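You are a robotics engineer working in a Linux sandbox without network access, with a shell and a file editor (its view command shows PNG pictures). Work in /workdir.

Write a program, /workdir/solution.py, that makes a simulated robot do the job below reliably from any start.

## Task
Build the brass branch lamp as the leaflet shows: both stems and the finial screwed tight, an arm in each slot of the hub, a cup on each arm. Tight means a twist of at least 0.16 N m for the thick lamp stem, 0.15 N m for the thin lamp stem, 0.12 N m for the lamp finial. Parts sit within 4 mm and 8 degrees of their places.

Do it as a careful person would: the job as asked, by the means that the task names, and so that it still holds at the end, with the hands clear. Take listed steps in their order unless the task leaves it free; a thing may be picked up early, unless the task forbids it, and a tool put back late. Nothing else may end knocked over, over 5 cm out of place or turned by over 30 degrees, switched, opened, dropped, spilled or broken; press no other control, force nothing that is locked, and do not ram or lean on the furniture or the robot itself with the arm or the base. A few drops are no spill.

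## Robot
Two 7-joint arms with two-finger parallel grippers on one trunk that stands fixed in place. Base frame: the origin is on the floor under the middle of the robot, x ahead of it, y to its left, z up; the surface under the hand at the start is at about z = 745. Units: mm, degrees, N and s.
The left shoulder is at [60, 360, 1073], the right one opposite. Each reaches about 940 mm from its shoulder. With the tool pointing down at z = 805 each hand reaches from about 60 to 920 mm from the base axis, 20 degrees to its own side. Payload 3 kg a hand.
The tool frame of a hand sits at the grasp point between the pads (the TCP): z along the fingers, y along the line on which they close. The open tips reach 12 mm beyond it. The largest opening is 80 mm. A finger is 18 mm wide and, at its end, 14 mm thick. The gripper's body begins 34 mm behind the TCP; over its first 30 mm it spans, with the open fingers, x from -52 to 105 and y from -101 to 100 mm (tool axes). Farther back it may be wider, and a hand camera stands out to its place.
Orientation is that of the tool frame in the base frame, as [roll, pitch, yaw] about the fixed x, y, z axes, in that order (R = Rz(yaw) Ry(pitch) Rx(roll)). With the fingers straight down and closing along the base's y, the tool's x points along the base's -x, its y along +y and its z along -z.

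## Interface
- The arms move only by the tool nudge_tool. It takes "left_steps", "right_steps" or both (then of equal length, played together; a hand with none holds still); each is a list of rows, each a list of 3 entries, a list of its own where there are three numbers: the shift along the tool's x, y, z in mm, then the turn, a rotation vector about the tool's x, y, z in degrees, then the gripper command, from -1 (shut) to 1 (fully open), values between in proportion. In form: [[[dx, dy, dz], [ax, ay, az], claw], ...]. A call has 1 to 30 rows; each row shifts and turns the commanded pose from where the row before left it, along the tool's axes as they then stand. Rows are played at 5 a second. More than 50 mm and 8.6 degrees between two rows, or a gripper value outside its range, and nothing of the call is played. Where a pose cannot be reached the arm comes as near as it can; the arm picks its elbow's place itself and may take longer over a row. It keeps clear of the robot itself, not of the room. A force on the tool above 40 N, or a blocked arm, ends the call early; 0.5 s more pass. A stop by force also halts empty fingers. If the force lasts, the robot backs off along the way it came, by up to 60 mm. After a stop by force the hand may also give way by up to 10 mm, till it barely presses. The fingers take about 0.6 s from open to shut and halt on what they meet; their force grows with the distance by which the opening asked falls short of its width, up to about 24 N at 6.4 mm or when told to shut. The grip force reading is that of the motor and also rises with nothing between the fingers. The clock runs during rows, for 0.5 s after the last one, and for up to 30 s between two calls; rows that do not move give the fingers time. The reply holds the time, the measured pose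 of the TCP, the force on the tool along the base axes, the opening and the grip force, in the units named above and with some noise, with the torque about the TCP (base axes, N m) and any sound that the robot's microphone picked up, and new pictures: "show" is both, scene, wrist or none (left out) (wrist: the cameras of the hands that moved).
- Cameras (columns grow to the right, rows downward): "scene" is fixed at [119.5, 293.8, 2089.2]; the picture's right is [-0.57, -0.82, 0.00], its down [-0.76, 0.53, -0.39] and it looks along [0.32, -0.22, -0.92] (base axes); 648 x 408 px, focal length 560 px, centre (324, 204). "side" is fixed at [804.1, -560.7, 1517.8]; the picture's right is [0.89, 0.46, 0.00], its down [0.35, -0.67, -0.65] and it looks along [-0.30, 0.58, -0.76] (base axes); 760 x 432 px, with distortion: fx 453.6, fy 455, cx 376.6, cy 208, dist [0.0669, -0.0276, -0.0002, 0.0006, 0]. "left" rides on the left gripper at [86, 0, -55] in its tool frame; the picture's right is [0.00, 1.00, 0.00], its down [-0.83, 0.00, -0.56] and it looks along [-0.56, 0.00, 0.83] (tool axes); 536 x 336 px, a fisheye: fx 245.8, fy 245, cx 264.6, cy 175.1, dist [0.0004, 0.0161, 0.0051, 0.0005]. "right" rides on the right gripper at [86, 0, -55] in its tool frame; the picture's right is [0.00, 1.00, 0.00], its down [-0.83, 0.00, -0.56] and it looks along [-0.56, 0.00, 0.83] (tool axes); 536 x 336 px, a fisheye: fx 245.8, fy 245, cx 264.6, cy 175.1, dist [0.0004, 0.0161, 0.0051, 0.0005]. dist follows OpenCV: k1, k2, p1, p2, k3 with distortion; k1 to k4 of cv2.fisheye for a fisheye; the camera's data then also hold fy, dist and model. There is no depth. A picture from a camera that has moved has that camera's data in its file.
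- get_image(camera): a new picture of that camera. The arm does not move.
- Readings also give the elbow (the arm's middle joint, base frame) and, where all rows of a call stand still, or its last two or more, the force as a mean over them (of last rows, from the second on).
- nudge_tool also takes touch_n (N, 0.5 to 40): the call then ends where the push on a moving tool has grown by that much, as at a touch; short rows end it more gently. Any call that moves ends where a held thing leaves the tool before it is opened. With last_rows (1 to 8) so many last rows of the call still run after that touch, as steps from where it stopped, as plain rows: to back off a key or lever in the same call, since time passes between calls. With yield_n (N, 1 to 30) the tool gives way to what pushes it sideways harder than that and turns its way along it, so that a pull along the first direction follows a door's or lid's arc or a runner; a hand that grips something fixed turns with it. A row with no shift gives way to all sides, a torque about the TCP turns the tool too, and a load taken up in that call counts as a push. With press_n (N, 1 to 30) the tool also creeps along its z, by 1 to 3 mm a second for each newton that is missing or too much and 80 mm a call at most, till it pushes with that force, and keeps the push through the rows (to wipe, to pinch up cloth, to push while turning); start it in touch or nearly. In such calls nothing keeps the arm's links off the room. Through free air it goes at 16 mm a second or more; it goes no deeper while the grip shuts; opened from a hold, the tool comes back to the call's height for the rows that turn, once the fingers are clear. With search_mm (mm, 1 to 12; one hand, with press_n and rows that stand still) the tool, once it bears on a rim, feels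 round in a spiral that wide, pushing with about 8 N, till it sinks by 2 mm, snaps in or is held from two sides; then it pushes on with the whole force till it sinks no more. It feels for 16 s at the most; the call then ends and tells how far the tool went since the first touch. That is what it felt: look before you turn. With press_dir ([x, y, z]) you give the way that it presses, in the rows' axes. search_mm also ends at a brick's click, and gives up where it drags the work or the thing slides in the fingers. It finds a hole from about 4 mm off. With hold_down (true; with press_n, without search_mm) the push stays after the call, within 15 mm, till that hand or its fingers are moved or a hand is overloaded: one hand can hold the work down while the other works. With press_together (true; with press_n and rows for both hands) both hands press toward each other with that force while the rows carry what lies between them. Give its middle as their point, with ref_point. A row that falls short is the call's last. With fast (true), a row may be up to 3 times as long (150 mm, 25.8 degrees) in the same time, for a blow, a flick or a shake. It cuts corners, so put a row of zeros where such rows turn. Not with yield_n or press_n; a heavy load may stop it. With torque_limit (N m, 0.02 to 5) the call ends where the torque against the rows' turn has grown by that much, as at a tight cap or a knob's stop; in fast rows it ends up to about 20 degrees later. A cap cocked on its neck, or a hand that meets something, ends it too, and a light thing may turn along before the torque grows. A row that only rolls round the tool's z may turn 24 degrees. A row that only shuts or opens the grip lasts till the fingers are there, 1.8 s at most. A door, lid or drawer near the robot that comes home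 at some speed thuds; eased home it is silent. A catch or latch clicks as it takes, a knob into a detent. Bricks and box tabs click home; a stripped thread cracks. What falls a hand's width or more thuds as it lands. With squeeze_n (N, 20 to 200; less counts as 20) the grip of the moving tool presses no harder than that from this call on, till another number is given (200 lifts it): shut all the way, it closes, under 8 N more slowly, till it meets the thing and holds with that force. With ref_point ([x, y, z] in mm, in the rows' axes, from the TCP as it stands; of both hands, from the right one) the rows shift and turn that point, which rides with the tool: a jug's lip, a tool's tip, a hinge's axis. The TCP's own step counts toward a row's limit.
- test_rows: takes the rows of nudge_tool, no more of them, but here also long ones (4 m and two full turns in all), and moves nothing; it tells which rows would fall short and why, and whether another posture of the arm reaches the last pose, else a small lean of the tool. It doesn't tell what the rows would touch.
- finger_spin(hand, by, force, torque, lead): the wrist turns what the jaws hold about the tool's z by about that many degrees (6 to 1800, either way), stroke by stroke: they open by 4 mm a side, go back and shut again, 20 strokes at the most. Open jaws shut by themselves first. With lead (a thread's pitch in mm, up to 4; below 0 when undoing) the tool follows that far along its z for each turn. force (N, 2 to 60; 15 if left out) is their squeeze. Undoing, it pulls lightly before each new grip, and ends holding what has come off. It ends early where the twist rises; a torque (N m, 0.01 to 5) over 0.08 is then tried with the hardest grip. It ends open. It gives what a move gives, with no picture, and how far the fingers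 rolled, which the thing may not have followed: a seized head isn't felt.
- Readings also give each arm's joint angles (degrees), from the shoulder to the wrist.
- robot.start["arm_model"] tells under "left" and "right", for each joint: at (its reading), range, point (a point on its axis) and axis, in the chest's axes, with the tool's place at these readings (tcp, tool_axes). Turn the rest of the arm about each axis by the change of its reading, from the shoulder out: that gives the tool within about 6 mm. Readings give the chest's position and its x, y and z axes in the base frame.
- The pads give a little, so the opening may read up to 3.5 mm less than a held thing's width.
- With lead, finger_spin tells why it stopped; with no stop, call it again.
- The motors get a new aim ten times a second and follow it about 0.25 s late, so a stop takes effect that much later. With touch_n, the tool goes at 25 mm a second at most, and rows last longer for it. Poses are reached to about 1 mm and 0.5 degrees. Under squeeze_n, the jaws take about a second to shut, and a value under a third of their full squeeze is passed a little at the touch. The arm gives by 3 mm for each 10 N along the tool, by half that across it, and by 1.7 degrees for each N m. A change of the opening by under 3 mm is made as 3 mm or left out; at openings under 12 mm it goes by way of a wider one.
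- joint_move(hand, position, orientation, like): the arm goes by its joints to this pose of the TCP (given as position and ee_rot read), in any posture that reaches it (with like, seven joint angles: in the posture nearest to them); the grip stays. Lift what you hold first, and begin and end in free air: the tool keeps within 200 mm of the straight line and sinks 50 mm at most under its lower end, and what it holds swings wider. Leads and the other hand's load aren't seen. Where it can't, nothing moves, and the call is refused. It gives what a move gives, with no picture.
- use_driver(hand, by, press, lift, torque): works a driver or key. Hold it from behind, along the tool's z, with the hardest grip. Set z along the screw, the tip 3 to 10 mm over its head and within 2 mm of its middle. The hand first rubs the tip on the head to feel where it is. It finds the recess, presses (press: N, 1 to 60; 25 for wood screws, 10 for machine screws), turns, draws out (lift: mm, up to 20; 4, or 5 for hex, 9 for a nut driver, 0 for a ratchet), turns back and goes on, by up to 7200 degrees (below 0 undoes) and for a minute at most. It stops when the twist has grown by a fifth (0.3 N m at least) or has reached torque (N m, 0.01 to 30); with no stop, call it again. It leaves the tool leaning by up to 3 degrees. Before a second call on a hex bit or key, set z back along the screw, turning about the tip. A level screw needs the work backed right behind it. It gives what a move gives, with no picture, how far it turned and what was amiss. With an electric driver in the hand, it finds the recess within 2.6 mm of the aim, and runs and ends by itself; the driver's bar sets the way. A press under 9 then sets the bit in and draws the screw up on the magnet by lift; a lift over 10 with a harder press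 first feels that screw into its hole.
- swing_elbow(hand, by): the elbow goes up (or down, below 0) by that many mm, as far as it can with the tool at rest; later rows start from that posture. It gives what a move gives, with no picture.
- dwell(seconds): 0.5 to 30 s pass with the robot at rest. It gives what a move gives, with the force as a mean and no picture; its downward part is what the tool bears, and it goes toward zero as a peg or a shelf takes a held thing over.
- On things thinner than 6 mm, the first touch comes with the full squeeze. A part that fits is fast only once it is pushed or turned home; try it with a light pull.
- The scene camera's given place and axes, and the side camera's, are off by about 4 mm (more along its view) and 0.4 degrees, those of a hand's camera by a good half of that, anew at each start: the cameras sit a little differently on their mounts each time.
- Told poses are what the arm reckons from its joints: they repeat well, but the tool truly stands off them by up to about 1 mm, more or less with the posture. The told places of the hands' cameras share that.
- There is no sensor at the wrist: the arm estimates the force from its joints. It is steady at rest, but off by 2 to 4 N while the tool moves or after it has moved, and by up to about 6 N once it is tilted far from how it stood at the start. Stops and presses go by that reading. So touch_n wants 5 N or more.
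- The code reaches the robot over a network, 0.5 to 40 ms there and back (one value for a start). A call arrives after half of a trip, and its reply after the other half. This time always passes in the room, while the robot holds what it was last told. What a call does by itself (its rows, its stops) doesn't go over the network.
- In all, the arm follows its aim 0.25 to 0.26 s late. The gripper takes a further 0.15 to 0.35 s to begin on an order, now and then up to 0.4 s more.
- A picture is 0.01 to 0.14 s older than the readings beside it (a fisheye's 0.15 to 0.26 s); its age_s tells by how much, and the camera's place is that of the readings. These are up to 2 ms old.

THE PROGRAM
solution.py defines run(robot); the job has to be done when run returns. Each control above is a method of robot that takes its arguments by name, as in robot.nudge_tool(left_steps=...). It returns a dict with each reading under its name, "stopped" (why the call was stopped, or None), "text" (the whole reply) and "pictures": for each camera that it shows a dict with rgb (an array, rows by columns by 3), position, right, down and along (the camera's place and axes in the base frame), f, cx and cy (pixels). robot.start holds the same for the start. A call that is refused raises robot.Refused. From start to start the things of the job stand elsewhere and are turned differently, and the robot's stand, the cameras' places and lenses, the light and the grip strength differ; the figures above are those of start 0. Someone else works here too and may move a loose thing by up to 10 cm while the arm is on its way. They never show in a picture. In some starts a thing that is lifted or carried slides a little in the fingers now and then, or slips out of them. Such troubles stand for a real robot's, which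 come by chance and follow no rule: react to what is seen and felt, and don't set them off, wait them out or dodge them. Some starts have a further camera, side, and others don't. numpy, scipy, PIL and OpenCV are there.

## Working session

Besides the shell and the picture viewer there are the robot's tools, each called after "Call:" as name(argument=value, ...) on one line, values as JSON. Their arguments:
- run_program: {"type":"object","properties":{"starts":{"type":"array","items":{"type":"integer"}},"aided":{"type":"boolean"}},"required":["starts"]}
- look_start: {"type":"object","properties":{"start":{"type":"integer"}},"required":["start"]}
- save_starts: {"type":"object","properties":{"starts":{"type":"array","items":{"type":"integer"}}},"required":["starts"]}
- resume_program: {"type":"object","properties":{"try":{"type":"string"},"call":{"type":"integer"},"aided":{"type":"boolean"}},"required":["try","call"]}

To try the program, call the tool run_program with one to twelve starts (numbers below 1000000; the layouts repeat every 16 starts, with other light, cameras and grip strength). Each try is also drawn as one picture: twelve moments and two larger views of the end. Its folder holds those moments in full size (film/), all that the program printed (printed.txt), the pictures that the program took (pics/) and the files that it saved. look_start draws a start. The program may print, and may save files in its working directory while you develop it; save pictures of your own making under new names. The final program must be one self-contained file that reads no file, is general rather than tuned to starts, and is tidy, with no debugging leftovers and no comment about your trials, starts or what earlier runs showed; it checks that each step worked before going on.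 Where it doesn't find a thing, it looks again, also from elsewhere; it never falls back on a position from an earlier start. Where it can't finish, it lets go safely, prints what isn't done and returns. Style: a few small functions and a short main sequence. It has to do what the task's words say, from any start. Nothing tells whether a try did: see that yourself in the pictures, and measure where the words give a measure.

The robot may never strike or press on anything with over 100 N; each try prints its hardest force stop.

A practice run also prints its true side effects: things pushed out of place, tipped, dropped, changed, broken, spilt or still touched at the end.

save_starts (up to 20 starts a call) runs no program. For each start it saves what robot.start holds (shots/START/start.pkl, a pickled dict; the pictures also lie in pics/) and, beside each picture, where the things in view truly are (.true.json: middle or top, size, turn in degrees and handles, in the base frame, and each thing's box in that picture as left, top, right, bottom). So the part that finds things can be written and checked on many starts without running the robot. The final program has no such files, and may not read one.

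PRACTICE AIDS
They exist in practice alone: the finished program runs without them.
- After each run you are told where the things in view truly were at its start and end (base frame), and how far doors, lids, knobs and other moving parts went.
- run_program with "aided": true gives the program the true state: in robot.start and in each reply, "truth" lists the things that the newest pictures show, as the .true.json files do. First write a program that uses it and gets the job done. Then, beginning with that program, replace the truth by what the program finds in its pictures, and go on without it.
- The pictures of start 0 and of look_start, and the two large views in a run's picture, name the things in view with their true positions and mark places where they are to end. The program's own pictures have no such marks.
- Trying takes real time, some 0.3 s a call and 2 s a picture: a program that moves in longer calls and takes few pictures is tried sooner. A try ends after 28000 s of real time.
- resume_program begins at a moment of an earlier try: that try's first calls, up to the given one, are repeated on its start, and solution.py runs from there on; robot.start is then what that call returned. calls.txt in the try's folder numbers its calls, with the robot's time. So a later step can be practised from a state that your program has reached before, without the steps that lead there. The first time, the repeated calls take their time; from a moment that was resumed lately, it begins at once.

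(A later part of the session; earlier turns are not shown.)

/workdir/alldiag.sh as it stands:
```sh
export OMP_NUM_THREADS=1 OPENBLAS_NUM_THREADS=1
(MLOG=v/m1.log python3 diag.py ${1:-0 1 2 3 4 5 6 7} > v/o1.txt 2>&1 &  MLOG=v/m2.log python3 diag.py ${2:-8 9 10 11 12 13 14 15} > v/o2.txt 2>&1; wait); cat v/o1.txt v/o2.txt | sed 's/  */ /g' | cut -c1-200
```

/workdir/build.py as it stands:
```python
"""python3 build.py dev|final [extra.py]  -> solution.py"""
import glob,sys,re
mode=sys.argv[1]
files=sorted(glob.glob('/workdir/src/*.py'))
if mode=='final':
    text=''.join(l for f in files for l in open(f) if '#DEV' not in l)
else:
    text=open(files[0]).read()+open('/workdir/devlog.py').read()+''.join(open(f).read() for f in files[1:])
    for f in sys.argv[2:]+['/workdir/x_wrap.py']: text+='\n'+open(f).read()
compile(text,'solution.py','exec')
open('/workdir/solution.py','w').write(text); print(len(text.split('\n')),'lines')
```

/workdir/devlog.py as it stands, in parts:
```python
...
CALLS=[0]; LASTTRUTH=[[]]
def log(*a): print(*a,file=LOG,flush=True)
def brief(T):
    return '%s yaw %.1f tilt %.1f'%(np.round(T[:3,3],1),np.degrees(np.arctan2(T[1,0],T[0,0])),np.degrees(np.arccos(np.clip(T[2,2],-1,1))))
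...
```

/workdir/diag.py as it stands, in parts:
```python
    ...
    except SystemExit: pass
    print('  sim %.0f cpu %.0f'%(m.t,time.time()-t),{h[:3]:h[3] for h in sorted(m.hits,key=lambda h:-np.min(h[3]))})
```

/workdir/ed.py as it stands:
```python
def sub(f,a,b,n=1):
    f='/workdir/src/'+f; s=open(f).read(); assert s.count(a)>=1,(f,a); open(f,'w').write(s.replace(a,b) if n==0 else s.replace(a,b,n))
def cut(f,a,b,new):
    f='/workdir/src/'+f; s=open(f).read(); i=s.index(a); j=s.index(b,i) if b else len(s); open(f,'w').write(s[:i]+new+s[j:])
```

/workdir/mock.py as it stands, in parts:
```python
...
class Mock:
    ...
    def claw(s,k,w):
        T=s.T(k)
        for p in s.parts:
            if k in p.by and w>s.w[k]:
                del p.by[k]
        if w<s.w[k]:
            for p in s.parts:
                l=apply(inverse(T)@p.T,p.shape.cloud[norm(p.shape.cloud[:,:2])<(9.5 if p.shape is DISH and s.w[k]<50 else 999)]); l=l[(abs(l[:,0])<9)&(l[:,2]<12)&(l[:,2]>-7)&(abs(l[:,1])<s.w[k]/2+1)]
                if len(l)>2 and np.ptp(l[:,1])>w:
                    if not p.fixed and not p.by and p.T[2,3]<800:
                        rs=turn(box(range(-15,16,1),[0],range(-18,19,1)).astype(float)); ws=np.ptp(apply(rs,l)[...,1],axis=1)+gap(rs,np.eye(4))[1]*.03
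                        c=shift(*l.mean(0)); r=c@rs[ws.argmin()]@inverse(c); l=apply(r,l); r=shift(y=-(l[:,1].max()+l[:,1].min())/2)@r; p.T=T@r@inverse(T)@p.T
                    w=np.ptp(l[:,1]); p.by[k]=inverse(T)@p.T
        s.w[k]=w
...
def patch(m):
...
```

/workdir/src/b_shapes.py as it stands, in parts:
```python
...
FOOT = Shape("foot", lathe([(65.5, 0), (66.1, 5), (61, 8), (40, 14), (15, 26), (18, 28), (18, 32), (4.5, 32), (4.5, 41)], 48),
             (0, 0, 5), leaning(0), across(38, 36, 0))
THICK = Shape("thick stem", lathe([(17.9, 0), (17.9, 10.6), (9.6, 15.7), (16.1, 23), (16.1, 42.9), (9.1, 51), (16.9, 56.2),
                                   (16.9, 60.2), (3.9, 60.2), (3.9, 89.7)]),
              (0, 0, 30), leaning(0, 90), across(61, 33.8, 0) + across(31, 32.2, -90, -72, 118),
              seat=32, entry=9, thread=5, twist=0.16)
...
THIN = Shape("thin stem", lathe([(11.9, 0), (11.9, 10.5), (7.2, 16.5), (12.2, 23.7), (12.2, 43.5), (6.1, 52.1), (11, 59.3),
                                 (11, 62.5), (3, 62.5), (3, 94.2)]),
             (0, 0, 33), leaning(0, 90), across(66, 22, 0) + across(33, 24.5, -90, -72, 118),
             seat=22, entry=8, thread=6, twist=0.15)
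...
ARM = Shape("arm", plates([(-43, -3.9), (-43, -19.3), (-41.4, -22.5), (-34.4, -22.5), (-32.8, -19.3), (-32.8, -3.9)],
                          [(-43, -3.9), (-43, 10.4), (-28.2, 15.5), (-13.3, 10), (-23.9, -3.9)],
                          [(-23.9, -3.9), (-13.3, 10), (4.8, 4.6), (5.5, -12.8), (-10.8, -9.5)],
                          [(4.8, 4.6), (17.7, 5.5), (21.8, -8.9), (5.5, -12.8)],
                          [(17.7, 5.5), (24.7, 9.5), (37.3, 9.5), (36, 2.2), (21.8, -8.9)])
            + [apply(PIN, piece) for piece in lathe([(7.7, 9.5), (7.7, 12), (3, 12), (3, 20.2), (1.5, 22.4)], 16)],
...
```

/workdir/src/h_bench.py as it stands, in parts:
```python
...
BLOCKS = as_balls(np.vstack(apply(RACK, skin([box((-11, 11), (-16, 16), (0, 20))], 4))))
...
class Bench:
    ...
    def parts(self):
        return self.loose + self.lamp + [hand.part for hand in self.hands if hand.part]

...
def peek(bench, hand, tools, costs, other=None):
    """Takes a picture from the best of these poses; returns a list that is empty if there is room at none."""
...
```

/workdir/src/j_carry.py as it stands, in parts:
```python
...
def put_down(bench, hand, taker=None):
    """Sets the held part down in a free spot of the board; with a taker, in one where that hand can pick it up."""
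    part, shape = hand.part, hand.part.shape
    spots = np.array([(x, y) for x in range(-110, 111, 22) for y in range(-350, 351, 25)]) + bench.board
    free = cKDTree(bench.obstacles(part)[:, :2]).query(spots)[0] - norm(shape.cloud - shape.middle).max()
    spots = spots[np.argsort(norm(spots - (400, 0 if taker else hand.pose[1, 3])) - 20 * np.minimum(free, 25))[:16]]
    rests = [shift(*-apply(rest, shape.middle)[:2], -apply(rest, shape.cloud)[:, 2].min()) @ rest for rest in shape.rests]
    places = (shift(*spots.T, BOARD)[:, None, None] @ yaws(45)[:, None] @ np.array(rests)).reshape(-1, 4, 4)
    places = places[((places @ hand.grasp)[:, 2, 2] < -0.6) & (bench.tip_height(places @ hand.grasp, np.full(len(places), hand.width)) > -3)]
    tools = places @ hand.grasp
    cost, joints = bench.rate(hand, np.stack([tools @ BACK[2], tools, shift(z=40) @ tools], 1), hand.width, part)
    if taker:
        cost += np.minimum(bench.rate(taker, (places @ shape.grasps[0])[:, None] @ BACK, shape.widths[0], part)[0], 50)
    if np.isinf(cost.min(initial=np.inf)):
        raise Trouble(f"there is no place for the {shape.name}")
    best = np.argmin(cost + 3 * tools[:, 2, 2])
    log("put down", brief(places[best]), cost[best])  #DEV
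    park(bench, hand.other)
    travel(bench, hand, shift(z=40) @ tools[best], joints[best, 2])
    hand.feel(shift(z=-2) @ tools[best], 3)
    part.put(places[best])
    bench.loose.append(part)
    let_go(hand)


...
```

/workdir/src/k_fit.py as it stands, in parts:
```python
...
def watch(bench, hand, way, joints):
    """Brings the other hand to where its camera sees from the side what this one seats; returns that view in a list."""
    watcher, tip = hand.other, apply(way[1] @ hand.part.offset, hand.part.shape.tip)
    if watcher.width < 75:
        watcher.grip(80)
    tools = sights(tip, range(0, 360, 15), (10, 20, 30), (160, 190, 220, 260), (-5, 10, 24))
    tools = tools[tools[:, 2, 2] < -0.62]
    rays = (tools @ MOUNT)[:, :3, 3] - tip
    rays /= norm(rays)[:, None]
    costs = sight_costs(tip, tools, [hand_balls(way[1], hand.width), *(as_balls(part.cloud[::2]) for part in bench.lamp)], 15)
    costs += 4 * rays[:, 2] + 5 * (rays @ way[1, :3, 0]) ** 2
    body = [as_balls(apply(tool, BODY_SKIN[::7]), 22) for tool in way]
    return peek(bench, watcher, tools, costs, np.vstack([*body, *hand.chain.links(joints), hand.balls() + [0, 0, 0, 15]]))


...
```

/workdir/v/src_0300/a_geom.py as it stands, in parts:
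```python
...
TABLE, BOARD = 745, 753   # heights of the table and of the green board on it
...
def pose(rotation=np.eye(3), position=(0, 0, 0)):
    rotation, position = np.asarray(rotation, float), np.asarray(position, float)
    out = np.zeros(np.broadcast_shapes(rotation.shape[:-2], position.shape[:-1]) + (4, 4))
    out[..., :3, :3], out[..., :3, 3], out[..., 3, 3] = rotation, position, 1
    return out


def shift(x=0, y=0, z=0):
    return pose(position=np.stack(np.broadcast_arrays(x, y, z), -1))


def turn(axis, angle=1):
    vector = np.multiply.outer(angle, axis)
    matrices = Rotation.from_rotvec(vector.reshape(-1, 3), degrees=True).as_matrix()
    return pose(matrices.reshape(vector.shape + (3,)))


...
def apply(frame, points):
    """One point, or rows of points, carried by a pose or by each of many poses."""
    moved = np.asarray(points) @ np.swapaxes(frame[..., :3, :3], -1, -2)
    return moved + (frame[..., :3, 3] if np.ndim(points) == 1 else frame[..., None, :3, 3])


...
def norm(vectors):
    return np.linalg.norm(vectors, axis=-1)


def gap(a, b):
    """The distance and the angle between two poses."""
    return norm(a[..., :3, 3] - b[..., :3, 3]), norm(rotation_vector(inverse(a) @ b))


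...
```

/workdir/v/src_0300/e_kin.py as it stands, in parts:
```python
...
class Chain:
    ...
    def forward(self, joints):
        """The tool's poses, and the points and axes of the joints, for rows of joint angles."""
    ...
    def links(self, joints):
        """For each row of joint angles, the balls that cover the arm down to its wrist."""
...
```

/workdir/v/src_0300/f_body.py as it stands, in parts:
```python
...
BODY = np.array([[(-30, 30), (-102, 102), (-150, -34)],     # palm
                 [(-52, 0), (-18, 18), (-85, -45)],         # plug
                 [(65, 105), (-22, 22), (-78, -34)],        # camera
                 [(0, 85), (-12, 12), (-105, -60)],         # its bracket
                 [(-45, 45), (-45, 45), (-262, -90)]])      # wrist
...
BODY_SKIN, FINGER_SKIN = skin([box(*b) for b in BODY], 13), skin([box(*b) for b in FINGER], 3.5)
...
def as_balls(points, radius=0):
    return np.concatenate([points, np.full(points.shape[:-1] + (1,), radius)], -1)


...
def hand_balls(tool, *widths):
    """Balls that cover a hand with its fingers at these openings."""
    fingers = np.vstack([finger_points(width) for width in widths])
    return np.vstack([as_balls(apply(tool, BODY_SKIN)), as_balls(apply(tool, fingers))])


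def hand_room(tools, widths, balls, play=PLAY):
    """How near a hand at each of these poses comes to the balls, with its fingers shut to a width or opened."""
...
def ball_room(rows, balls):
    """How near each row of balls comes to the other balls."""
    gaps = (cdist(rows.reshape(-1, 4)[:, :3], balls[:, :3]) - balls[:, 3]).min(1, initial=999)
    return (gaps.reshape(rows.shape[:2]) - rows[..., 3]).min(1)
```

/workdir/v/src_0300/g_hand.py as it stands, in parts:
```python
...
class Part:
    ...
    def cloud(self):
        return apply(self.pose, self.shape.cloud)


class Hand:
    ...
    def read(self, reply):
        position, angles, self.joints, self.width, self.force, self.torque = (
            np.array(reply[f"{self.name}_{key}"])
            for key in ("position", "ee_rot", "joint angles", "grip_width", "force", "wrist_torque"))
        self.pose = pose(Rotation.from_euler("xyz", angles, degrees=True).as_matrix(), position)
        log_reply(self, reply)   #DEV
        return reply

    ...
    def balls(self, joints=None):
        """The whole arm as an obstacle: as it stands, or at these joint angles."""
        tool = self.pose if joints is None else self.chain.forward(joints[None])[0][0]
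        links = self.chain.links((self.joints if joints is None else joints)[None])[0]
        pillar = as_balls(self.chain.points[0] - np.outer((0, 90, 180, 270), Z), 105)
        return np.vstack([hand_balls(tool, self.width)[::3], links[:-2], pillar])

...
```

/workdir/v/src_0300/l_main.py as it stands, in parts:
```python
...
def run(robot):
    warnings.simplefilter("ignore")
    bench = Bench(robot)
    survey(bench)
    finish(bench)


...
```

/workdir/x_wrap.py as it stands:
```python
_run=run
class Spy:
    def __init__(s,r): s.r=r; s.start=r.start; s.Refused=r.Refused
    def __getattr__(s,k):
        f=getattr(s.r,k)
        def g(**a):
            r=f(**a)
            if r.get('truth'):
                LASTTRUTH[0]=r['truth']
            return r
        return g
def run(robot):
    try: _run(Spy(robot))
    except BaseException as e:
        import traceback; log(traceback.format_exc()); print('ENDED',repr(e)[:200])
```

```bash
cd /workdir && python3 - <<'E'
from ed import *
sub('j_carry.py',"""    rests = [shift(*-apply(rest, shape.middle)[:2], -apply(rest, shape.cloud)[:, 2].min()) @ rest for rest in shape.rests]
""","""    rests = [min(rest @ shape.turns, key=lambda turned: (turned @ hand.grasp)[2, 2]) for rest in shape.rests]
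    rests = [shift(*-apply(rest, shape.middle)[:2], -apply(rest, shape.cloud)[:, 2].min()) @ rest for rest in rests]
""")
E
python3 diag.py 7; grep -v "^    #\|travel" v/mock.log | sed -n '/^fetch thick/,/^seat thick/p' | cut -c1-150; python3 diag.py 11 >/dev/null; grep -n -B10 -A3 "#498" v/mock.log | cut -c1-200;  python3 diag.py 12 >/dev/null; grep -n -B10 -A3 "#481" v/mock.log | cut -c1-200
```

```text
--- start 7 [671.  79.]
The lamp is built.
  sim 1080 cpu 38 {(381, 'l', 'arm'): -1.4}
fetch thick stem [690.3  79.  785. ] yaw 0.0 tilt 0.0 direct [array([0.46]), array([0.5])]
  strained
pick thick stem right hold 3 cost 35.2 [ 591.1 -235.   770.5] yaw -177.9 tilt 90.1
  see support 0.90 moved (np.float64(0.0), np.float64(5.0596832843565394e-17))
    thick stem [ 591.1 -235.   770.5] yaw -177.9 tilt 90.1
  strained
  short 0.0 low False
  width 33.1971222747208 nominal 32.2
  hold thick stem support 0.90 50 change [ 0.08 -0.11  0.07] [-0.62  2.48  3.15]
    thick stem [ 593.9 -246.5  809.6] yaw 55.9 tilt 97.7
put down [529.3 110.7 770.9] yaw 106.1 tilt 90.0 50.349654379109516
pick thick stem right hold 1 cost 21.6 [529.3 110.7 770.9] yaw 106.1 tilt 90.0
  see support 0.90 moved (np.float64(3.8700443111092944), np.float64(4.065733814012076))
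    thick stem [530.7 111.9 767.5] yaw 131.8 tilt 87.5
  short 0.0 low False
  width 31.967662351973413 nominal 32.2
  hold thick stem support 0.90 50 change [-0.    0.    0.03] [ 0. -0. -0.]
    thick stem [530.7 111.9 802.5] yaw -48.2 tilt 87.5
handover right to hold 0 cost 8.1 [561. 190. 990.] yaw 120.0 tilt 0.0
  hold thick stem support 0.90 50 change [0.   0.   0.03] [ 0.    0.01 -0.  ]
    thick stem [561. 190. 990.] yaw 120.0 tilt 0.0
  width 33.556124373559925 nominal 33.8
  hold thick stem support 0.90 50 change [ 0. -0.  0.] [-0. -0.  0.]
    thick stem [561. 190. 990.] yaw -60.0 tilt 0.0
seat thick stem left [690.3  79.  785. ] yaw 0.0 tilt 0.0
901-  lamp left support 0.90 50 moved [0. 0. 0.] to [646.23  29.15]
902-  hold cup support 0.90 50 change [ 0. -0.  0.] [-0. -0.  0.]
903-    cup [557.5  29.2 888.4] yaw -0.0 tilt 2.0
904-  tip off [-0.16  0.    4.5 ] entry 10.5
905-    #494 r t990.5 [558.39  29.09 909.26] [-165.0, -2.0, -180.0] F [0 0 0] M [0, 0, 0] w 40.42066599578642 0 q [ 40  31   1  97 -12  64  47]   
906-  pressed to -1.0
907-    #495 r t991.8 [558.39  29.09 909.26] [-165.0, -2.0, -180.0] F [0 0 0] M [0, 0, 0] w 54.42066599578642 0 q [ 40  31   1  97 -12  64  47]   
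908-  lamp left support 0.90 50 moved [0. 0. 0.] to [646.23  29.15]
909-  seated? cup support 0.90 50 [ 0.04  0.   -1.  ] [ 0. -0. -0.]
910-    cup [557.5  29.2 882.9] yaw 0.0 tilt 2.0
911:    #498 r t993.5 [560.42  44.62 967.18] [-165.0, -2.0, -180.0] F [0 0 0] M [0, 0, 0] w 54.42066599578642 0 q [ 40  29   2  92 -11  71  46]   
912-CHECKPOINT call 498 lamp 14
913-fetch cup [719.  -23.7 882.5] yaw -36.0 tilt 0.0 direct [array([21.88]), array([1.88])]
914-pick cup right hold 0 cost 15.4 [ 762.  -234.   752.8] yaw 1.8 tilt 0.1
878-  lamp left support 0.90 50 moved [0. 0. 0.] to [590.91 128.74]
879-  hold cup support 0.90 50 change [-0.  0. -0.] [ 0.  0. -0.]
880-    cup [502.6 119.5 888.5] yaw 6.0 tilt 2.0
881-  tip off [-0.16  0.    4.5 ] entry 10.5
882-    #477 r t977.0 [503.57 119.43 909.14] [-164.99, -2.0, -174.0] F [0 0 0] M [0, 0, 0] w 40.420344768761936 0 q [ 49  35   1  91 -11  67  49]   
883-  pressed to -1.0
884-    #478 r t978.3 [503.57 119.43 909.14] [-164.99, -2.0, -174.0] F [0 0 0] M [0, 0, 0] w 54.420344768761936 0 q [ 49  35   1  91 -11  67  49]   
885-  lamp left support 0.90 50 moved [0. 0. 0.] to [590.91 128.74]
886-  seated? cup support 0.90 50 [ 0.03  0.   -1.  ] [-0.  0. -0.]
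887-    cup [502.6 119.5 883. ] yaw 6.0 tilt 2.0
888:    #481 r t980.0 [503.95 135.09 967.06] [-164.99, -2.0, -174.0] F [0 0 0] M [0, 0, 0] w 54.420344768761936 0 q [ 50  33   1  84 -10  75  48]   
889-CHECKPOINT call 481 lamp 14
890-fetch cup [668.9  83.7 882.6] yaw -30.0 tilt 0.0 direct [array([19.43]), array([1.8])]
891-pick cup right hold 0 cost 15.4 [ 665.8 -230.4  752.9] yaw 3.0 tilt 0.1
```

```bash
cd /workdir && cat > t16.py <<'E'
import mock,dev
from mock import *
m=Mock(11); patch(m)
_w=dev.watch
def watch(b,h,way,joints):
    r=_w(b,h,way,joints)
    if len(b.lamp)==13:
        print(joints.round(),[brief(w) for w in way]); o=h.other
        print('watcher',o.joints.round(),brief(o.pose))
        for q in joints: print(ball_room(h.chain.links(q[None]),o.balls()),hand_room(h.chain.forward(q[None])[0],50,o.balls()))
    return r
dev.watch=watch
def hook(s):
    if s.n==498: print(s.q,s.hits); raise SystemExit
m.hook=hook
dev.run(m)
E
python3 t16.py
```

```text
[[ 38.  20.   0. 104. -13.  66.  44.]
 [ 41.  29.   0.  99. -13.  63.  48.]
 [ 41.  30.   0.  99. -13.  61.  48.]
 [ 42.  28.   0.  94. -12.  69.  47.]] ['[556.2 -17.2 983.4] yaw -180.0 tilt 165.0', '[556.2  29.1 924.4] yaw -180.0 tilt 165.0', '[556.2  29.1 908.9] yaw -180.0 tilt 165.0', '[556.2  44.6 966.8] yaw -180.0 tilt 165.0']
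watcher [   8.   43.   -0.   73.   39.   98. -134.] [668.8 141.7 975.4] yaw 45.0 tilt 129.0
[75.51] [57.85]
[47.92] [10.37]
[55.03] [25.35]
[20.88] [4.72]
{'left': array([   7.59,   42.8 ,   -0.  ,   73.39,   38.61,   98.38, -133.91]), 'right': array([ 40.33,  28.97,   1.63,  91.55, -11.18,  71.42,  46.26])} [(498, 'r', 'other', -7.0), (498, 'r', 'other', -7.0)]
```

```bash
cd /workdir && python3 - <<'E'
from ed import *
cut('k_fit.py',"    body = [as_balls(apply(tool, BODY","\n\n\n# ---","""    body = [as_balls(apply(tool, BODY_SKIN[::5]), 20) for tool in way]
    return peek(bench, watcher, tools, costs, np.vstack([*body, *hand.chain.links(joints), hand.balls()]) + [0, 0, 0, 12])""")
s=open('/workdir/mock.py').read()
s=s.replace("gap(rs,np.eye(4))[1]*.03","gap(rs,np.eye(4))[1]*(.03 if p.shape in (ARM,THICK,THIN) else .3)")
open('/workdir/mock.py','w').write(s)
E
grep -h "peek" v/m1.log v/m2.log | awk '$6>0{n++; s+=$6; if($6>10) k++} END{print n,s/n,k}'; bash alldiag.sh | paste - - - | cut -c1-150; grep -h "peek" v/m1.log v/m2.log | awk '$6>0{n++; s+=$6; if($6>10) k++} END{print n,s/n,k}'; grep -c "^seat" v/m1.log v/m2.log
```

```text
224 6.96071 16
--- start 0 [671. 79.]	The lamp is built.	 sim 1116 cpu 39 {}
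--- start 1 [671. 79.]	The lamp is built.	 sim 1104 cpu 39 {}
--- start 2 [671. 129.]	The lamp is built.	 sim 1136 cpu 38 {}
--- start 3 [571. 79.]	The lamp is built.	 sim 1119 cpu 38 {}
--- start 4 [571. 79.]	The lamp is built.	 sim 1101 cpu 41 {}
--- start 5 [571. 79.]	The lamp is built.	 sim 1068 cpu 39 {}
--- start 6 [621. 29.]	The lamp is built.	 sim 1048 cpu 38 {(211, 'l', 'dish'): -1.7}
--- start 7 [671. 79.]	The lamp is built.	 sim 1101 cpu 43 {(380, 'l', 'arm'): -1.4}
--- start 8 [621. 29.]	The lamp is built.	 sim 1039 cpu 38 {}
--- start 9 [671. -21.]	The lamp is built.	 sim 1123 cpu 43 {}
--- start 10 [571. 29.]	The lamp is built.	 sim 1035 cpu 36 {}
--- start 11 [671. 29.]	The lamp is built.	 sim 1064 cpu 39 {}
--- start 12 [571. 129.]	The lamp is built.	 sim 1057 cpu 40 {}
--- start 13 [621. 129.]	The lamp is built.	 sim 1068 cpu 39 {(276, 'l', 'dish'): -1.7}
--- start 14 [571. 79.]	The lamp is built.	 sim 1092 cpu 40 {}
--- start 15 [621. 29.]	The lamp is built.	 sim 1066 cpu 44 {}
238 7.89664 26
v/m1.log:120
v/m2.log:120
```

```bash
cd /workdir && cat > fuzz.py <<'E'
"""mock with drops, slides and moved parts"""
import mock,sys,dev,traceback
from mock import *
def free_spot(m,p,near,spread,rg):
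    for i in range(400):
        rest=p.shape.rests[rg.integers(len(p.shape.rests))] if spread<90 else None
        T=turn(Z,rg.uniform(0,360))@rest if rest is not None else pose(p.T[:3,:3])
        if p.shape is ARM and abs(T[2,2])>.9: T=turn(Z,rg.uniform(0,360))@ARM.rests[2]
        xy=near+rg.uniform(-1,1,2)*spread*.7*(1+i/100); c=apply(T,p.shape.middle)
        T=shift(xy[0]-c[0],xy[1]-c[1],BOARD-apply(T,p.shape.cloud)[:,2].min())@T; pts=apply(T,p.shape.cloud)
        o=np.vstack([apply(q.T,q.shape.cloud[::2]) for q in m.parts if q is not p]+[BLOCKS[:,:3]+[*m.board,BOARD]]+[hand_balls(m.T(k),m.w[k])[:,:3] for k in m.ch])
        if (abs(xy-m.board)<(140,380)).all() and cKDTree(o).query(pts)[0].min()>4: return T
    return p.T
for seed in map(int,sys.argv[1:]):
    rg=np.random.default_rng(seed); m=Mock(seed); patch(m); dev.CALLS[0]=0; ev=[]; t=time.time(); dev.log('=========== seed',seed)
    def hook(s):
        held=[p for p in s.parts if len(p.by)==1 and not p.fixed]
        for p in held:
            k=list(p.by)[0]; r=rg.random()
            if r<.012:
                p.by={}; p.T=free_spot(s,p,p.T[:2,3],60,rg); s.w[k]=0.; ev.append((s.n,'drop',p.shape.name)); dev.log('EVENT',ev[-1],brief(p.T))
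            elif r<.03 and p.T[2,3]>790 and norm(p.T[:2,3]-s.parts[0].T[:2,3])>130:
                p.by[k]=shift(rg.normal()*2,0,rg.uniform(0,3))@turn(Y,rg.normal()*5)@p.by[k]; p.T=s.T(k)@p.by[k]; ev.append((s.n,'slide',p.shape.name)); dev.log('EVENT',ev[-1])
        if not held and rg.random()<.006 and s.n>30:
            c=[p for p in s.parts if not p.fixed and p.T[2,3]<790 and p.shape is not FOOT]
            if c: p=c[rg.integers(len(c))]; p.T=free_spot(s,p,apply(p.T,p.shape.middle)[:2],100,rg); ev.append((s.n,'move',p.shape.name)); dev.log('EVENT',ev[-1],brief(p.T))
    m.hook=hook; print('--- seed',seed,flush=True)
    try: dev.run(m)
    except Exception: traceback.print_exc(file=sys.stdout)
    print('  sim %.0f cpu %.0f'%(m.t,time.time()-t),[e for e in ev if e[1]!='slide'],{h[:3]:h[3] for h in sorted(m.hits,key=lambda h:-np.min(h[3]))},flush=True)
E
cat > x_few.py <<'E'
_N=[0]
def on_trouble(bench):
    _N[0]+=1
    if _N[0]>4: raise SystemExit('too many troubles')
E
export OMP_NUM_THREADS=1 OPENBLAS_NUM_THREADS=1
(MLOG=v/f1.log python3 fuzz.py $(seq 0 15) > v/f1.txt 2>&1 &) ; (MLOG=v/f2.log python3 fuzz.py $(seq 16 31) > v/f2.txt 2>&1 &); python3 build.py dev x_few.py; sleep 60; cat v/f1.txt v/f2.txt
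```

```text
1689 lines
--- seed 0
Setback: the dish does not sit right
Setback: the finial was not handed over
Setback: there is no place for the arm
Setback: there is no place for the arm
Setback: there is no place for the arm
Setback: there is no place for the arm
Not done: the hands are not clear, as there is no place for the arm
Not done: one finial is not mounted; one arm is not mounted; one arm is not mounted; one arm is not mounted; one arm is not mounted; one arm is not mounted; one cup is not mounted; one cup is not mounted; one cup is not mounted; one cup is not mounted; one cup is not mounted
  sim 632 cpu 24 [(148, 'drop', 'dish'), (217, 'drop', 'finial')] {(150, 'l', 'thin stem'): -2.9}
--- seed 1
--- seed 16
Setback: the thick stem has slipped out
Setback: the thin stem is not seen in the fingers
Setback: the thin stem has slipped out
Setback: the arm has slid in the fingers
Setback: the arm was not gripped
Setback: the arm is not seen in the fingers
The lamp is built.
  sim 1370 cpu 59 [(46, 'drop', 'thick stem'), (136, 'drop', 'thin stem'), (153, 'move', 'cup'), (182, 'drop', 'thin stem'), (400, 'drop', 'arm'), (418, 'move', 'arm'), (492, 'move', 'cup'), (531, 'drop', 'arm')] {(473, 'l', 'arm'): -4.0}
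--- seed 17
```

Call:
run_program(starts=[0,1,2,7], aided=true)

```text
start 0: the program ran to its end; ended at 1193 s after 519 calls; force stops 0; side effects: samai cup is still touched; picture: runs/028_start0/film.png
truly, at the start (base frame, mm): slotted lamp hub middle [741.0, -61.0, 764.0], turned -90.0 degrees; lamp arm middle [541.0, 164.0, 758.0], turned 100.0 degrees; lamp arm middle [606.0, 277.0, 776.0], turned -90.0 degrees; lamp arm middle [661.0, 277.0, 776.0], turned -90.0 degrees; lamp arm middle [716.0, 277.0, 776.0], turned -90.0 degrees; lamp arm middle [771.0, 277.0, 776.0], turned -90.0 degrees; wick cup middle [539.0, -208.0, 766.0], turned 165.0 degrees; wick cup middle [651.0, -226.0, 766.0], turned 109.0 degrees; wick cup middle [737.0, -251.0, 766.0], turned -107.0 degrees; wick cup middle [551.0, -275.0, 766.0], turned -159.0 degrees; wick cup middle [737.0, -127.0, 766.0], turned 16.0 degrees; top dish middle [597.0, 439.0, 765.0], turned -173.0 degrees; thick lamp stem middle [624.0, -163.0, 770.0], turned 11.0 degrees; thin lamp stem middle [571.0, -40.0, 765.0], turned -154.0 degrees; lamp finial middle [559.0, -95.0, 765.0], turned 66.0 degrees; green parts board middle [671.0, 79.0, 759.0], turned -90.0 degrees
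truly, at the end (base frame, mm): slotted lamp hub middle [647.0, 76.0, 856.0], turned -30.0 degrees; lamp arm middle [685.0, 34.0, 870.0], turned -48.0 degrees; lamp arm middle [641.0, 132.0, 870.0], turned 96.0 degrees; lamp arm middle [699.0, 99.0, 870.0], turned 24.0 degrees; lamp arm middle [619.0, 27.0, 870.0], turned -120.0 degrees; lamp arm middle [592.0, 88.0, 870.0], turned 168.0 degrees; wick cup middle [639.0, 165.0, 906.0], turned 145.0 degrees; wick cup middle [651.0, -226.0, 766.0], turned 109.0 degrees; wick cup middle [737.0, -251.0, 766.0], turned -107.0 degrees; wick cup middle [551.0, -275.0, 766.0], turned -159.0 degrees; wick cup middle [737.0, -127.0, 766.0], turned 16.0 degrees; top dish middle [647.0, 76.0, 941.0], turned 72.0 degrees; thick lamp stem middle [647.0, 76.0, 830.0], turned -19.0 degrees; thin lamp stem middle [647.0, 76.0, 914.0], turned -69.0 degrees; lamp finial middle [647.0, 76.0, 977.0], turned -130.0 degrees; lamp foot middle [647.0, 76.0, 773.0], turned -91.0 degrees
Setback: the thick stem is not where it was
ENDED Refused('row 1 steps farther than a row can; nothing moved')

start 1: the program ran to its end; ended at 1575 s after 806 calls; force stops 0; side effects: none; picture: runs/028_start1/film.png
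truly, at the start (base frame, mm): slotted lamp hub middle [765.0, -100.0, 764.0], turned -170.0 degrees; lamp arm middle [545.0, 289.0, 767.0], turned 162.0 degrees; lamp arm middle [548.0, 217.0, 758.0], turned -156.0 degrees; lamp arm middle [520.0, 75.0, 756.0], turned 17.0 degrees; lamp arm middle [716.0, 277.0, 776.0], turned -90.0 degrees; lamp arm middle [790.0, 281.0, 758.0], turned -119.0 degrees; wick cup middle [516.0, -134.0, 766.0], turned -103.0 degrees; wick cup middle [744.0, -269.0, 766.0], turned 166.0 degrees; wick cup middle [536.0, -44.0, 766.0], turned 116.0 degrees; wick cup middle [529.0, -271.0, 766.0], turned -35.0 degrees; wick cup middle [621.0, -284.0, 766.0], turned -29.0 degrees; top dish middle [562.0, 411.0, 765.0], turned 157.0 degrees; thick lamp stem middle [612.0, -179.0, 770.0], turned 131.0 degrees; thin lamp stem middle [675.0, -120.0, 765.0], turned -57.0 degrees; lamp finial middle [603.0, -79.0, 765.0], turned 67.0 degrees; lamp foot middle [691.0, 79.0, 773.0], turned -90.0 degrees
truly, at the end (base frame, mm): slotted lamp hub middle [646.0, 81.0, 856.0], turned -174.0 degrees; lamp arm middle [618.0, 31.0, 870.0], turned -120.0 degrees; lamp arm middle [684.0, 39.0, 870.0], turned -48.0 degrees; lamp arm middle [698.0, 104.0, 871.0], turned 24.0 degrees; lamp arm middle [641.0, 137.0, 870.0], turned 96.0 degrees; lamp arm middle [591.0, 92.0, 870.0], turned 168.0 degrees; wick cup middle [730.0, 117.0, 896.0], turned -174.0 degrees; wick cup middle [602.0, 2.0, 895.0], turned -139.0 degrees; wick cup middle [637.0, 171.0, 895.0], turned 7.0 degrees; wick cup middle [558.0, 100.0, 895.0], turned -32.0 degrees; wick cup middle [707.0, 13.0, 895.0], turned 76.0 degrees; top dish middle [646.0, 81.0, 941.0], turned 63.0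 degrees; thick lamp stem middle [646.0, 81.0, 830.0], turned 162.0 degrees; thin lamp stem middle [646.0, 81.0, 914.0], turned -94.0 degrees; lamp finial middle [646.0, 81.0, 977.0], turned -100.0 degrees; teacloth middle [695.0, 583.0, 768.0], its own corners [[662.0, 568.0, 745.0], [731.0, 512.0, 746.0], [775.0, 652.0, 746.0], [605.0, 634.0, 746.0]], 29% lying open
Setback: the thick stem is not where it was
Setback: the right arm has met something
Setback: the right arm has met something
Setback: the arm was not handed over
The lamp is built.

start 2: the program ran to its end; ended at 1228 s after 574 calls; force stops 0; side effects: none; picture: runs/028_start2/film.png
truly, at the start (base frame, mm): slotted lamp hub middle [524.0, -46.0, 764.0], turned -16.0 degrees; lamp arm middle [524.0, 382.0, 755.0], turned -123.0 degrees; lamp arm middle [543.0, 177.0, 758.0], turned -135.0 degrees; lamp arm middle [661.0, 327.0, 776.0], turned -90.0 degrees; lamp arm middle [716.0, 327.0, 776.0], turned -90.0 degrees; lamp arm middle [586.0, 261.0, 758.0], turned -147.0 degrees; wick cup middle [514.0, -148.0, 766.0], turned -5.0 degrees; wick cup middle [739.0, -238.0, 766.0], turned 48.0 degrees; wick cup middle [761.0, -1.0, 766.0], turned 45.0 degrees; wick cup middle [746.0, -144.0, 766.0], turned 47.0 degrees; wick cup middle [666.0, -225.0, 766.0], turned -86.0 degrees; top dish middle [599.0, 495.0, 765.0], turned -148.0 degrees; thick lamp stem middle [533.0, -212.0, 770.0], turned 53.0 degrees; thin lamp stem middle [663.0, -46.0, 765.0], turned 154.0 degrees; lamp finial middle [622.0, -6.0, 765.0], turned -130.0 degrees; green parts board middle [671.0, 129.0, 759.0], turned -90.0 degrees
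truly, at the end (base frame, mm): slotted lamp hub middle [646.0, 136.0, 856.0], turned 106.0 degrees; lamp arm middle [610.0, 93.0, 870.0], turned -131.0 degrees; lamp arm middle [677.0, 89.0, 870.0], turned -57.0 degrees; lamp arm middle [701.0, 150.0, 870.0], turned 13.0 degrees; lamp arm middle [716.0, 327.0, 776.0], turned -90.0 degrees; lamp arm middle [647.0, 193.0, 870.0], turned 90.0 degrees; wick cup middle [514.0, -148.0, 766.0], turned -5.0 degrees; wick cup middle [739.0, -238.0, 766.0], turned 48.0 degrees; wick cup middle [761.0, -1.0, 766.0], turned 45.0 degrees; wick cup middle [746.0, -144.0, 766.0], turned 47.0 degrees; wick cup middle [666.0, -225.0, 766.0], turned -86.0 degrees; top dish middle [647.0, 137.0, 941.0], turned 109.0 degrees; thick lamp stem middle [647.0, 137.0, 830.0], turned -78.0 degrees; thin lamp stem middle [647.0, 137.0, 914.0], turned -76.0 degrees; lamp finial middle [647.0, 137.0, 977.0], turned -139.0 degrees; lamp foot middle [647.0, 137.0, 773.0], turned -95.0 degrees
Setback: the lamp is not where it was
Setback: the finial has slid in the fingers
Setback: the arm was not gripped
Setback: the arm does not sit right
Setback: no arm can be taken
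ENDED SystemExit('too many troubles')

start 7: the program ran to its end; ended at 252 s after 143 calls; force stops 0; side effects: none; picture: runs/028_start7/film.png
truly, at the start (base frame, mm): slotted lamp hub middle [707.0, -79.0, 764.0], turned 45.0 degrees; lamp arm middle [514.0, 225.0, 755.0], turned 36.0 degrees; lamp arm middle [606.0, 277.0, 776.0], turned -90.0 degrees; lamp arm middle [528.0, 177.0, 758.0], turned -99.0 degrees; lamp arm middle [798.0, 431.0, 758.0], turned -140.0 degrees; lamp arm middle [814.0, 264.0, 758.0], turned 117.0 degrees; wick cup middle [535.0, -194.0, 766.0], turned 92.0 degrees; wick cup middle [641.0, -191.0, 766.0], turned -90.0 degrees; wick cup middle [729.0, -166.0, 766.0], turned -25.0 degrees; wick cup middle [564.0, -288.0, 766.0], turned 163.0 degrees; wick cup middle [689.0, -289.0, 766.0], turned -6.0 degrees; top dish middle [578.0, 436.0, 765.0], turned 50.0 degrees; thick lamp stem middle [637.0, -234.0, 770.0], turned 91.0 degrees; thin lamp stem middle [605.0, -42.0, 765.0], turned 45.0 degrees; lamp finial middle [609.0, -101.0, 765.0], turned 141.0 degrees; lamp foot middle [691.0, 79.0, 773.0], turned -90.0 degrees
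truly, at the end (base frame, mm): slotted lamp hub middle [707.0, -79.0, 764.0], turned 45.0 degrees; lamp arm middle [514.0, 225.0, 755.0], turned 36.0 degrees; lamp arm middle [606.0, 277.0, 776.0], turned -90.0 degrees; lamp arm middle [528.0, 177.0, 758.0], turned -99.0 degrees; lamp arm middle [798.0, 431.0, 758.0], turned -140.0 degrees; lamp arm middle [814.0, 264.0, 758.0], turned 117.0 degrees; wick cup middle [535.0, -194.0, 766.0], turned 92.0 degrees; wick cup middle [641.0, -191.0, 766.0], turned -90.0 degrees; wick cup middle [729.0, -166.0, 766.0], turned -25.0 degrees; wick cup middle [564.0, -288.0, 766.0], turned 163.0 degrees; wick cup middle [689.0, -289.0, 766.0], turned -6.0 degrees; top dish middle [578.0, 436.0, 765.0], turned 50.0 degrees; thick lamp stem middle [636.0, -233.0, 770.0], turned 92.0 degrees; thin lamp stem middle [605.0, -42.0, 765.0], turned 45.0 degrees; lamp finial middle [609.0, -101.0, 765.0], turned 141.0 degrees; lamp foot middle [691.0, 79.0, 773.0], turned -90.0 degrees
Setback: the thick stem was not gripped
Setback: the thick stem was not gripped
Setback: the thick stem was not gripped
Setback: the thick stem was not gripped
Setback: the thick stem was not gripped
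ENDED SystemExit('too many troubles')
```

```bash
cd /workdir && ls && wc -l src/* && cat lg.sh && cat v/f1.txt v/f2.txt | tail -80
```

```text
alldiag.sh
allmock.sh
build.py
cam.py
dev.py
dev_hand.py
devlog.py
diag.py
ed.py
exp.py
fuzz.py
lg.sh
log.txt
mkresume.py
mock.py
model11.py
mont.py
old
pics
runs
shots
solution.py
src
start0
t1.py
t10.py
t11.py
t12.py
t13.py
t14.py
t15.py
t16.py
t2.py
t3.py
t4.py
t5.py
t6.py
t7.py
t8.py
t9.py
tr.py
v
x_few.py
x_first.py
x_jm.py
x_resume.py
x_seq.py
x_survey.py
x_wrap.py
   85 src/a_geom.py
  129 src/b_shapes.py
  156 src/c_vision.py
  143 src/d_search.py
   69 src/e_kin.py
   54 src/f_body.py
  129 src/g_hand.py
  193 src/h_bench.py
  132 src/i_plan.py
  179 src/j_carry.py
  219 src/k_fit.py
  146 src/l_main.py
 1634 total
# lg.sh run from-pattern [lines] : compact log view
sed -n "/$2/,\$p" runs/$1/log.txt | grep -v "PIC" | sed -e 's/stops so far: [0-9]*, the hardest at [0-9]* N//' -e 's/ M \[[^]]*\]//' -e 's/np.float64//g' -e 's/\([0-9]\.[0-9][0-9]\)[0-9]\{3,\}/\1/g' -e 's/stopped in row \([0-9]*\) ([a-z]* hand): the force on the tool changed.*/TOUCH\1/' -e 's/  */ /g' -e 's/\[ /[/g' -e 's/, / /g' | { if [ -z "$Q" ]; then sed 's/ q \[[^]]*\]//'; else cat; fi; } | { if [ -n "$S" ]; then grep -v "^ #\|travel"; else cat; fi; } | head -${3:-100} | cut -c1-${W:-200}
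Setback: no cup can be taken
Setback: no cup can be taken
Setback: no cup can be taken
Setback: no cup can be taken
Setback: the cup was not gripped
Not done: one cup is not mounted
  sim 1380 cpu 62 [(254, 'move', 'arm'), (304, 'drop', 'arm'), (355, 'drop', 'arm'), (447, 'drop', 'arm'), (589, 'drop', 'cup'), (668, 'move', 'cup'), (827, 'move', 'cup')] {(211, 'l', 'dish'): -1.7}
--- seed 23
Setback: the arm was not handed over
Setback: the cup has slid in the fingers
Setback: no cup can be taken
Setback: no cup can be taken
Setback: no cup can be taken
Setback: no cup can be taken
Not done: one cup is not mounted
  sim 1224 cpu 56 [(352, 'drop', 'arm'), (585, 'drop', 'cup')] {(422, 'l', 'arm'): -1.4}
--- seed 24
Setback: the arm has slipped out
Setback: the cup is not where it was
Setback: the cup was not gripped
The lamp is built.
  sim 1157 cpu 57 [(282, 'drop', 'arm'), (388, 'move', 'cup'), (573, 'move', 'cup'), (595, 'move', 'cup')] {}
--- seed 25
Setback: the thin stem has slipped out
Setback: the thin stem has slid in the fingers
Setback: the finial has slipped out
Setback: the arm has slipped out
The lamp is built.
  sim 1359 cpu 71 [(84, 'drop', 'thin stem'), (139, 'drop', 'thin stem'), (235, 'drop', 'finial'), (521, 'drop', 'arm')] {}
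--- seed 26
Setback: the hub is not where it was
Setback: the cup has slipped out
Setback: the cup is not where it was
The lamp is built.
  sim 1177 cpu 62 [(62, 'move', 'hub'), (441, 'drop', 'cup'), (579, 'move', 'cup')] {(585, 'r', 'short'): array([659.2,  58.6]), (584, 'r', 'short'): array([14.8,  0.7])}
--- seed 27
Setback: the thick stem has slipped out
Setback: the arm has slid in the fingers
Setback: the arm has slipped out
Setback: the arm has slipped out
Setback: the arm has slipped out
Setback: the cup has slipped out
Setback: the cup is not where it was
The lamp is built.
  sim 1589 cpu 70 [(41, 'drop', 'thick stem'), (263, 'drop', 'arm'), (326, 'drop', 'arm'), (438, 'drop', 'arm'), (445, 'move', 'cup'), (514, 'drop', 'arm'), (760, 'drop', 'cup'), (884, 'move', 'cup')] {}
--- seed 28
Setback: the arm is not seen in the fingers
Setback: the arm is not seen in the fingers
The lamp is built.
  sim 1183 cpu 48 [(206, 'drop', 'arm'), (214, 'move', 'arm'), (344, 'drop', 'arm'), (360, 'move', 'cup')] {}
--- seed 29
Setback: the finial is not seen in the fingers
Setback: the cup is not where it was
Setback: the cup has slipped out
Setback: the cup was not gripped
Setback: the cup was not gripped
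Setback: the cup was not gripped
Setback: no cup can be taken
Setback: no cup can be taken
Not done: one cup is not mounted
  sim 1262 cpu 52 [(146, 'move', 'cup'), (159, 'drop', 'finial'), (216, 'move', 'cup'), (479, 'drop', 'cup')] {(618, 'l', 'cup'): -2.2, (298, 'l', 'dish'): -1.7, (649, 'l', 'cup'): -2.2, (680, 'l', 'cup'): -2.2}
--- seed 30
Setback: the arm has slid in the fingers
Setback: the cup does not sit right
Setback: no cup can be taken
Setback: no cup can be taken
Setback: no cup can be taken
Setback: no cup can be taken
Setback: no cup can be taken
Not done: one cup is not mounted
  sim 1264 cpu 54 [(436, 'drop', 'arm'), (441, 'move', 'cup'), (446, 'move', 'cup'), (602, 'drop', 'cup')] {}
--- seed 31
Setback: the dish has slipped out
Setback: the dish was not gripped
Setback: there is no place for the arm
Setback: there is no place for the arm
Setback: there is no place for the arm
Not done: the hands are not clear, as there is no place for the arm
Not done: one dish is not mounted; one finial is not mounted; one arm is not mounted; one arm is not mounted; one arm is not mounted; one arm is not mounted; one arm is not mounted; one cup is not mounted; one cup is not mounted; one cup is not mounted; one cup is not mounted; one cup is not mounted
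  sim 512 cpu 18 [(143, 'drop', 'dish')] {}
```

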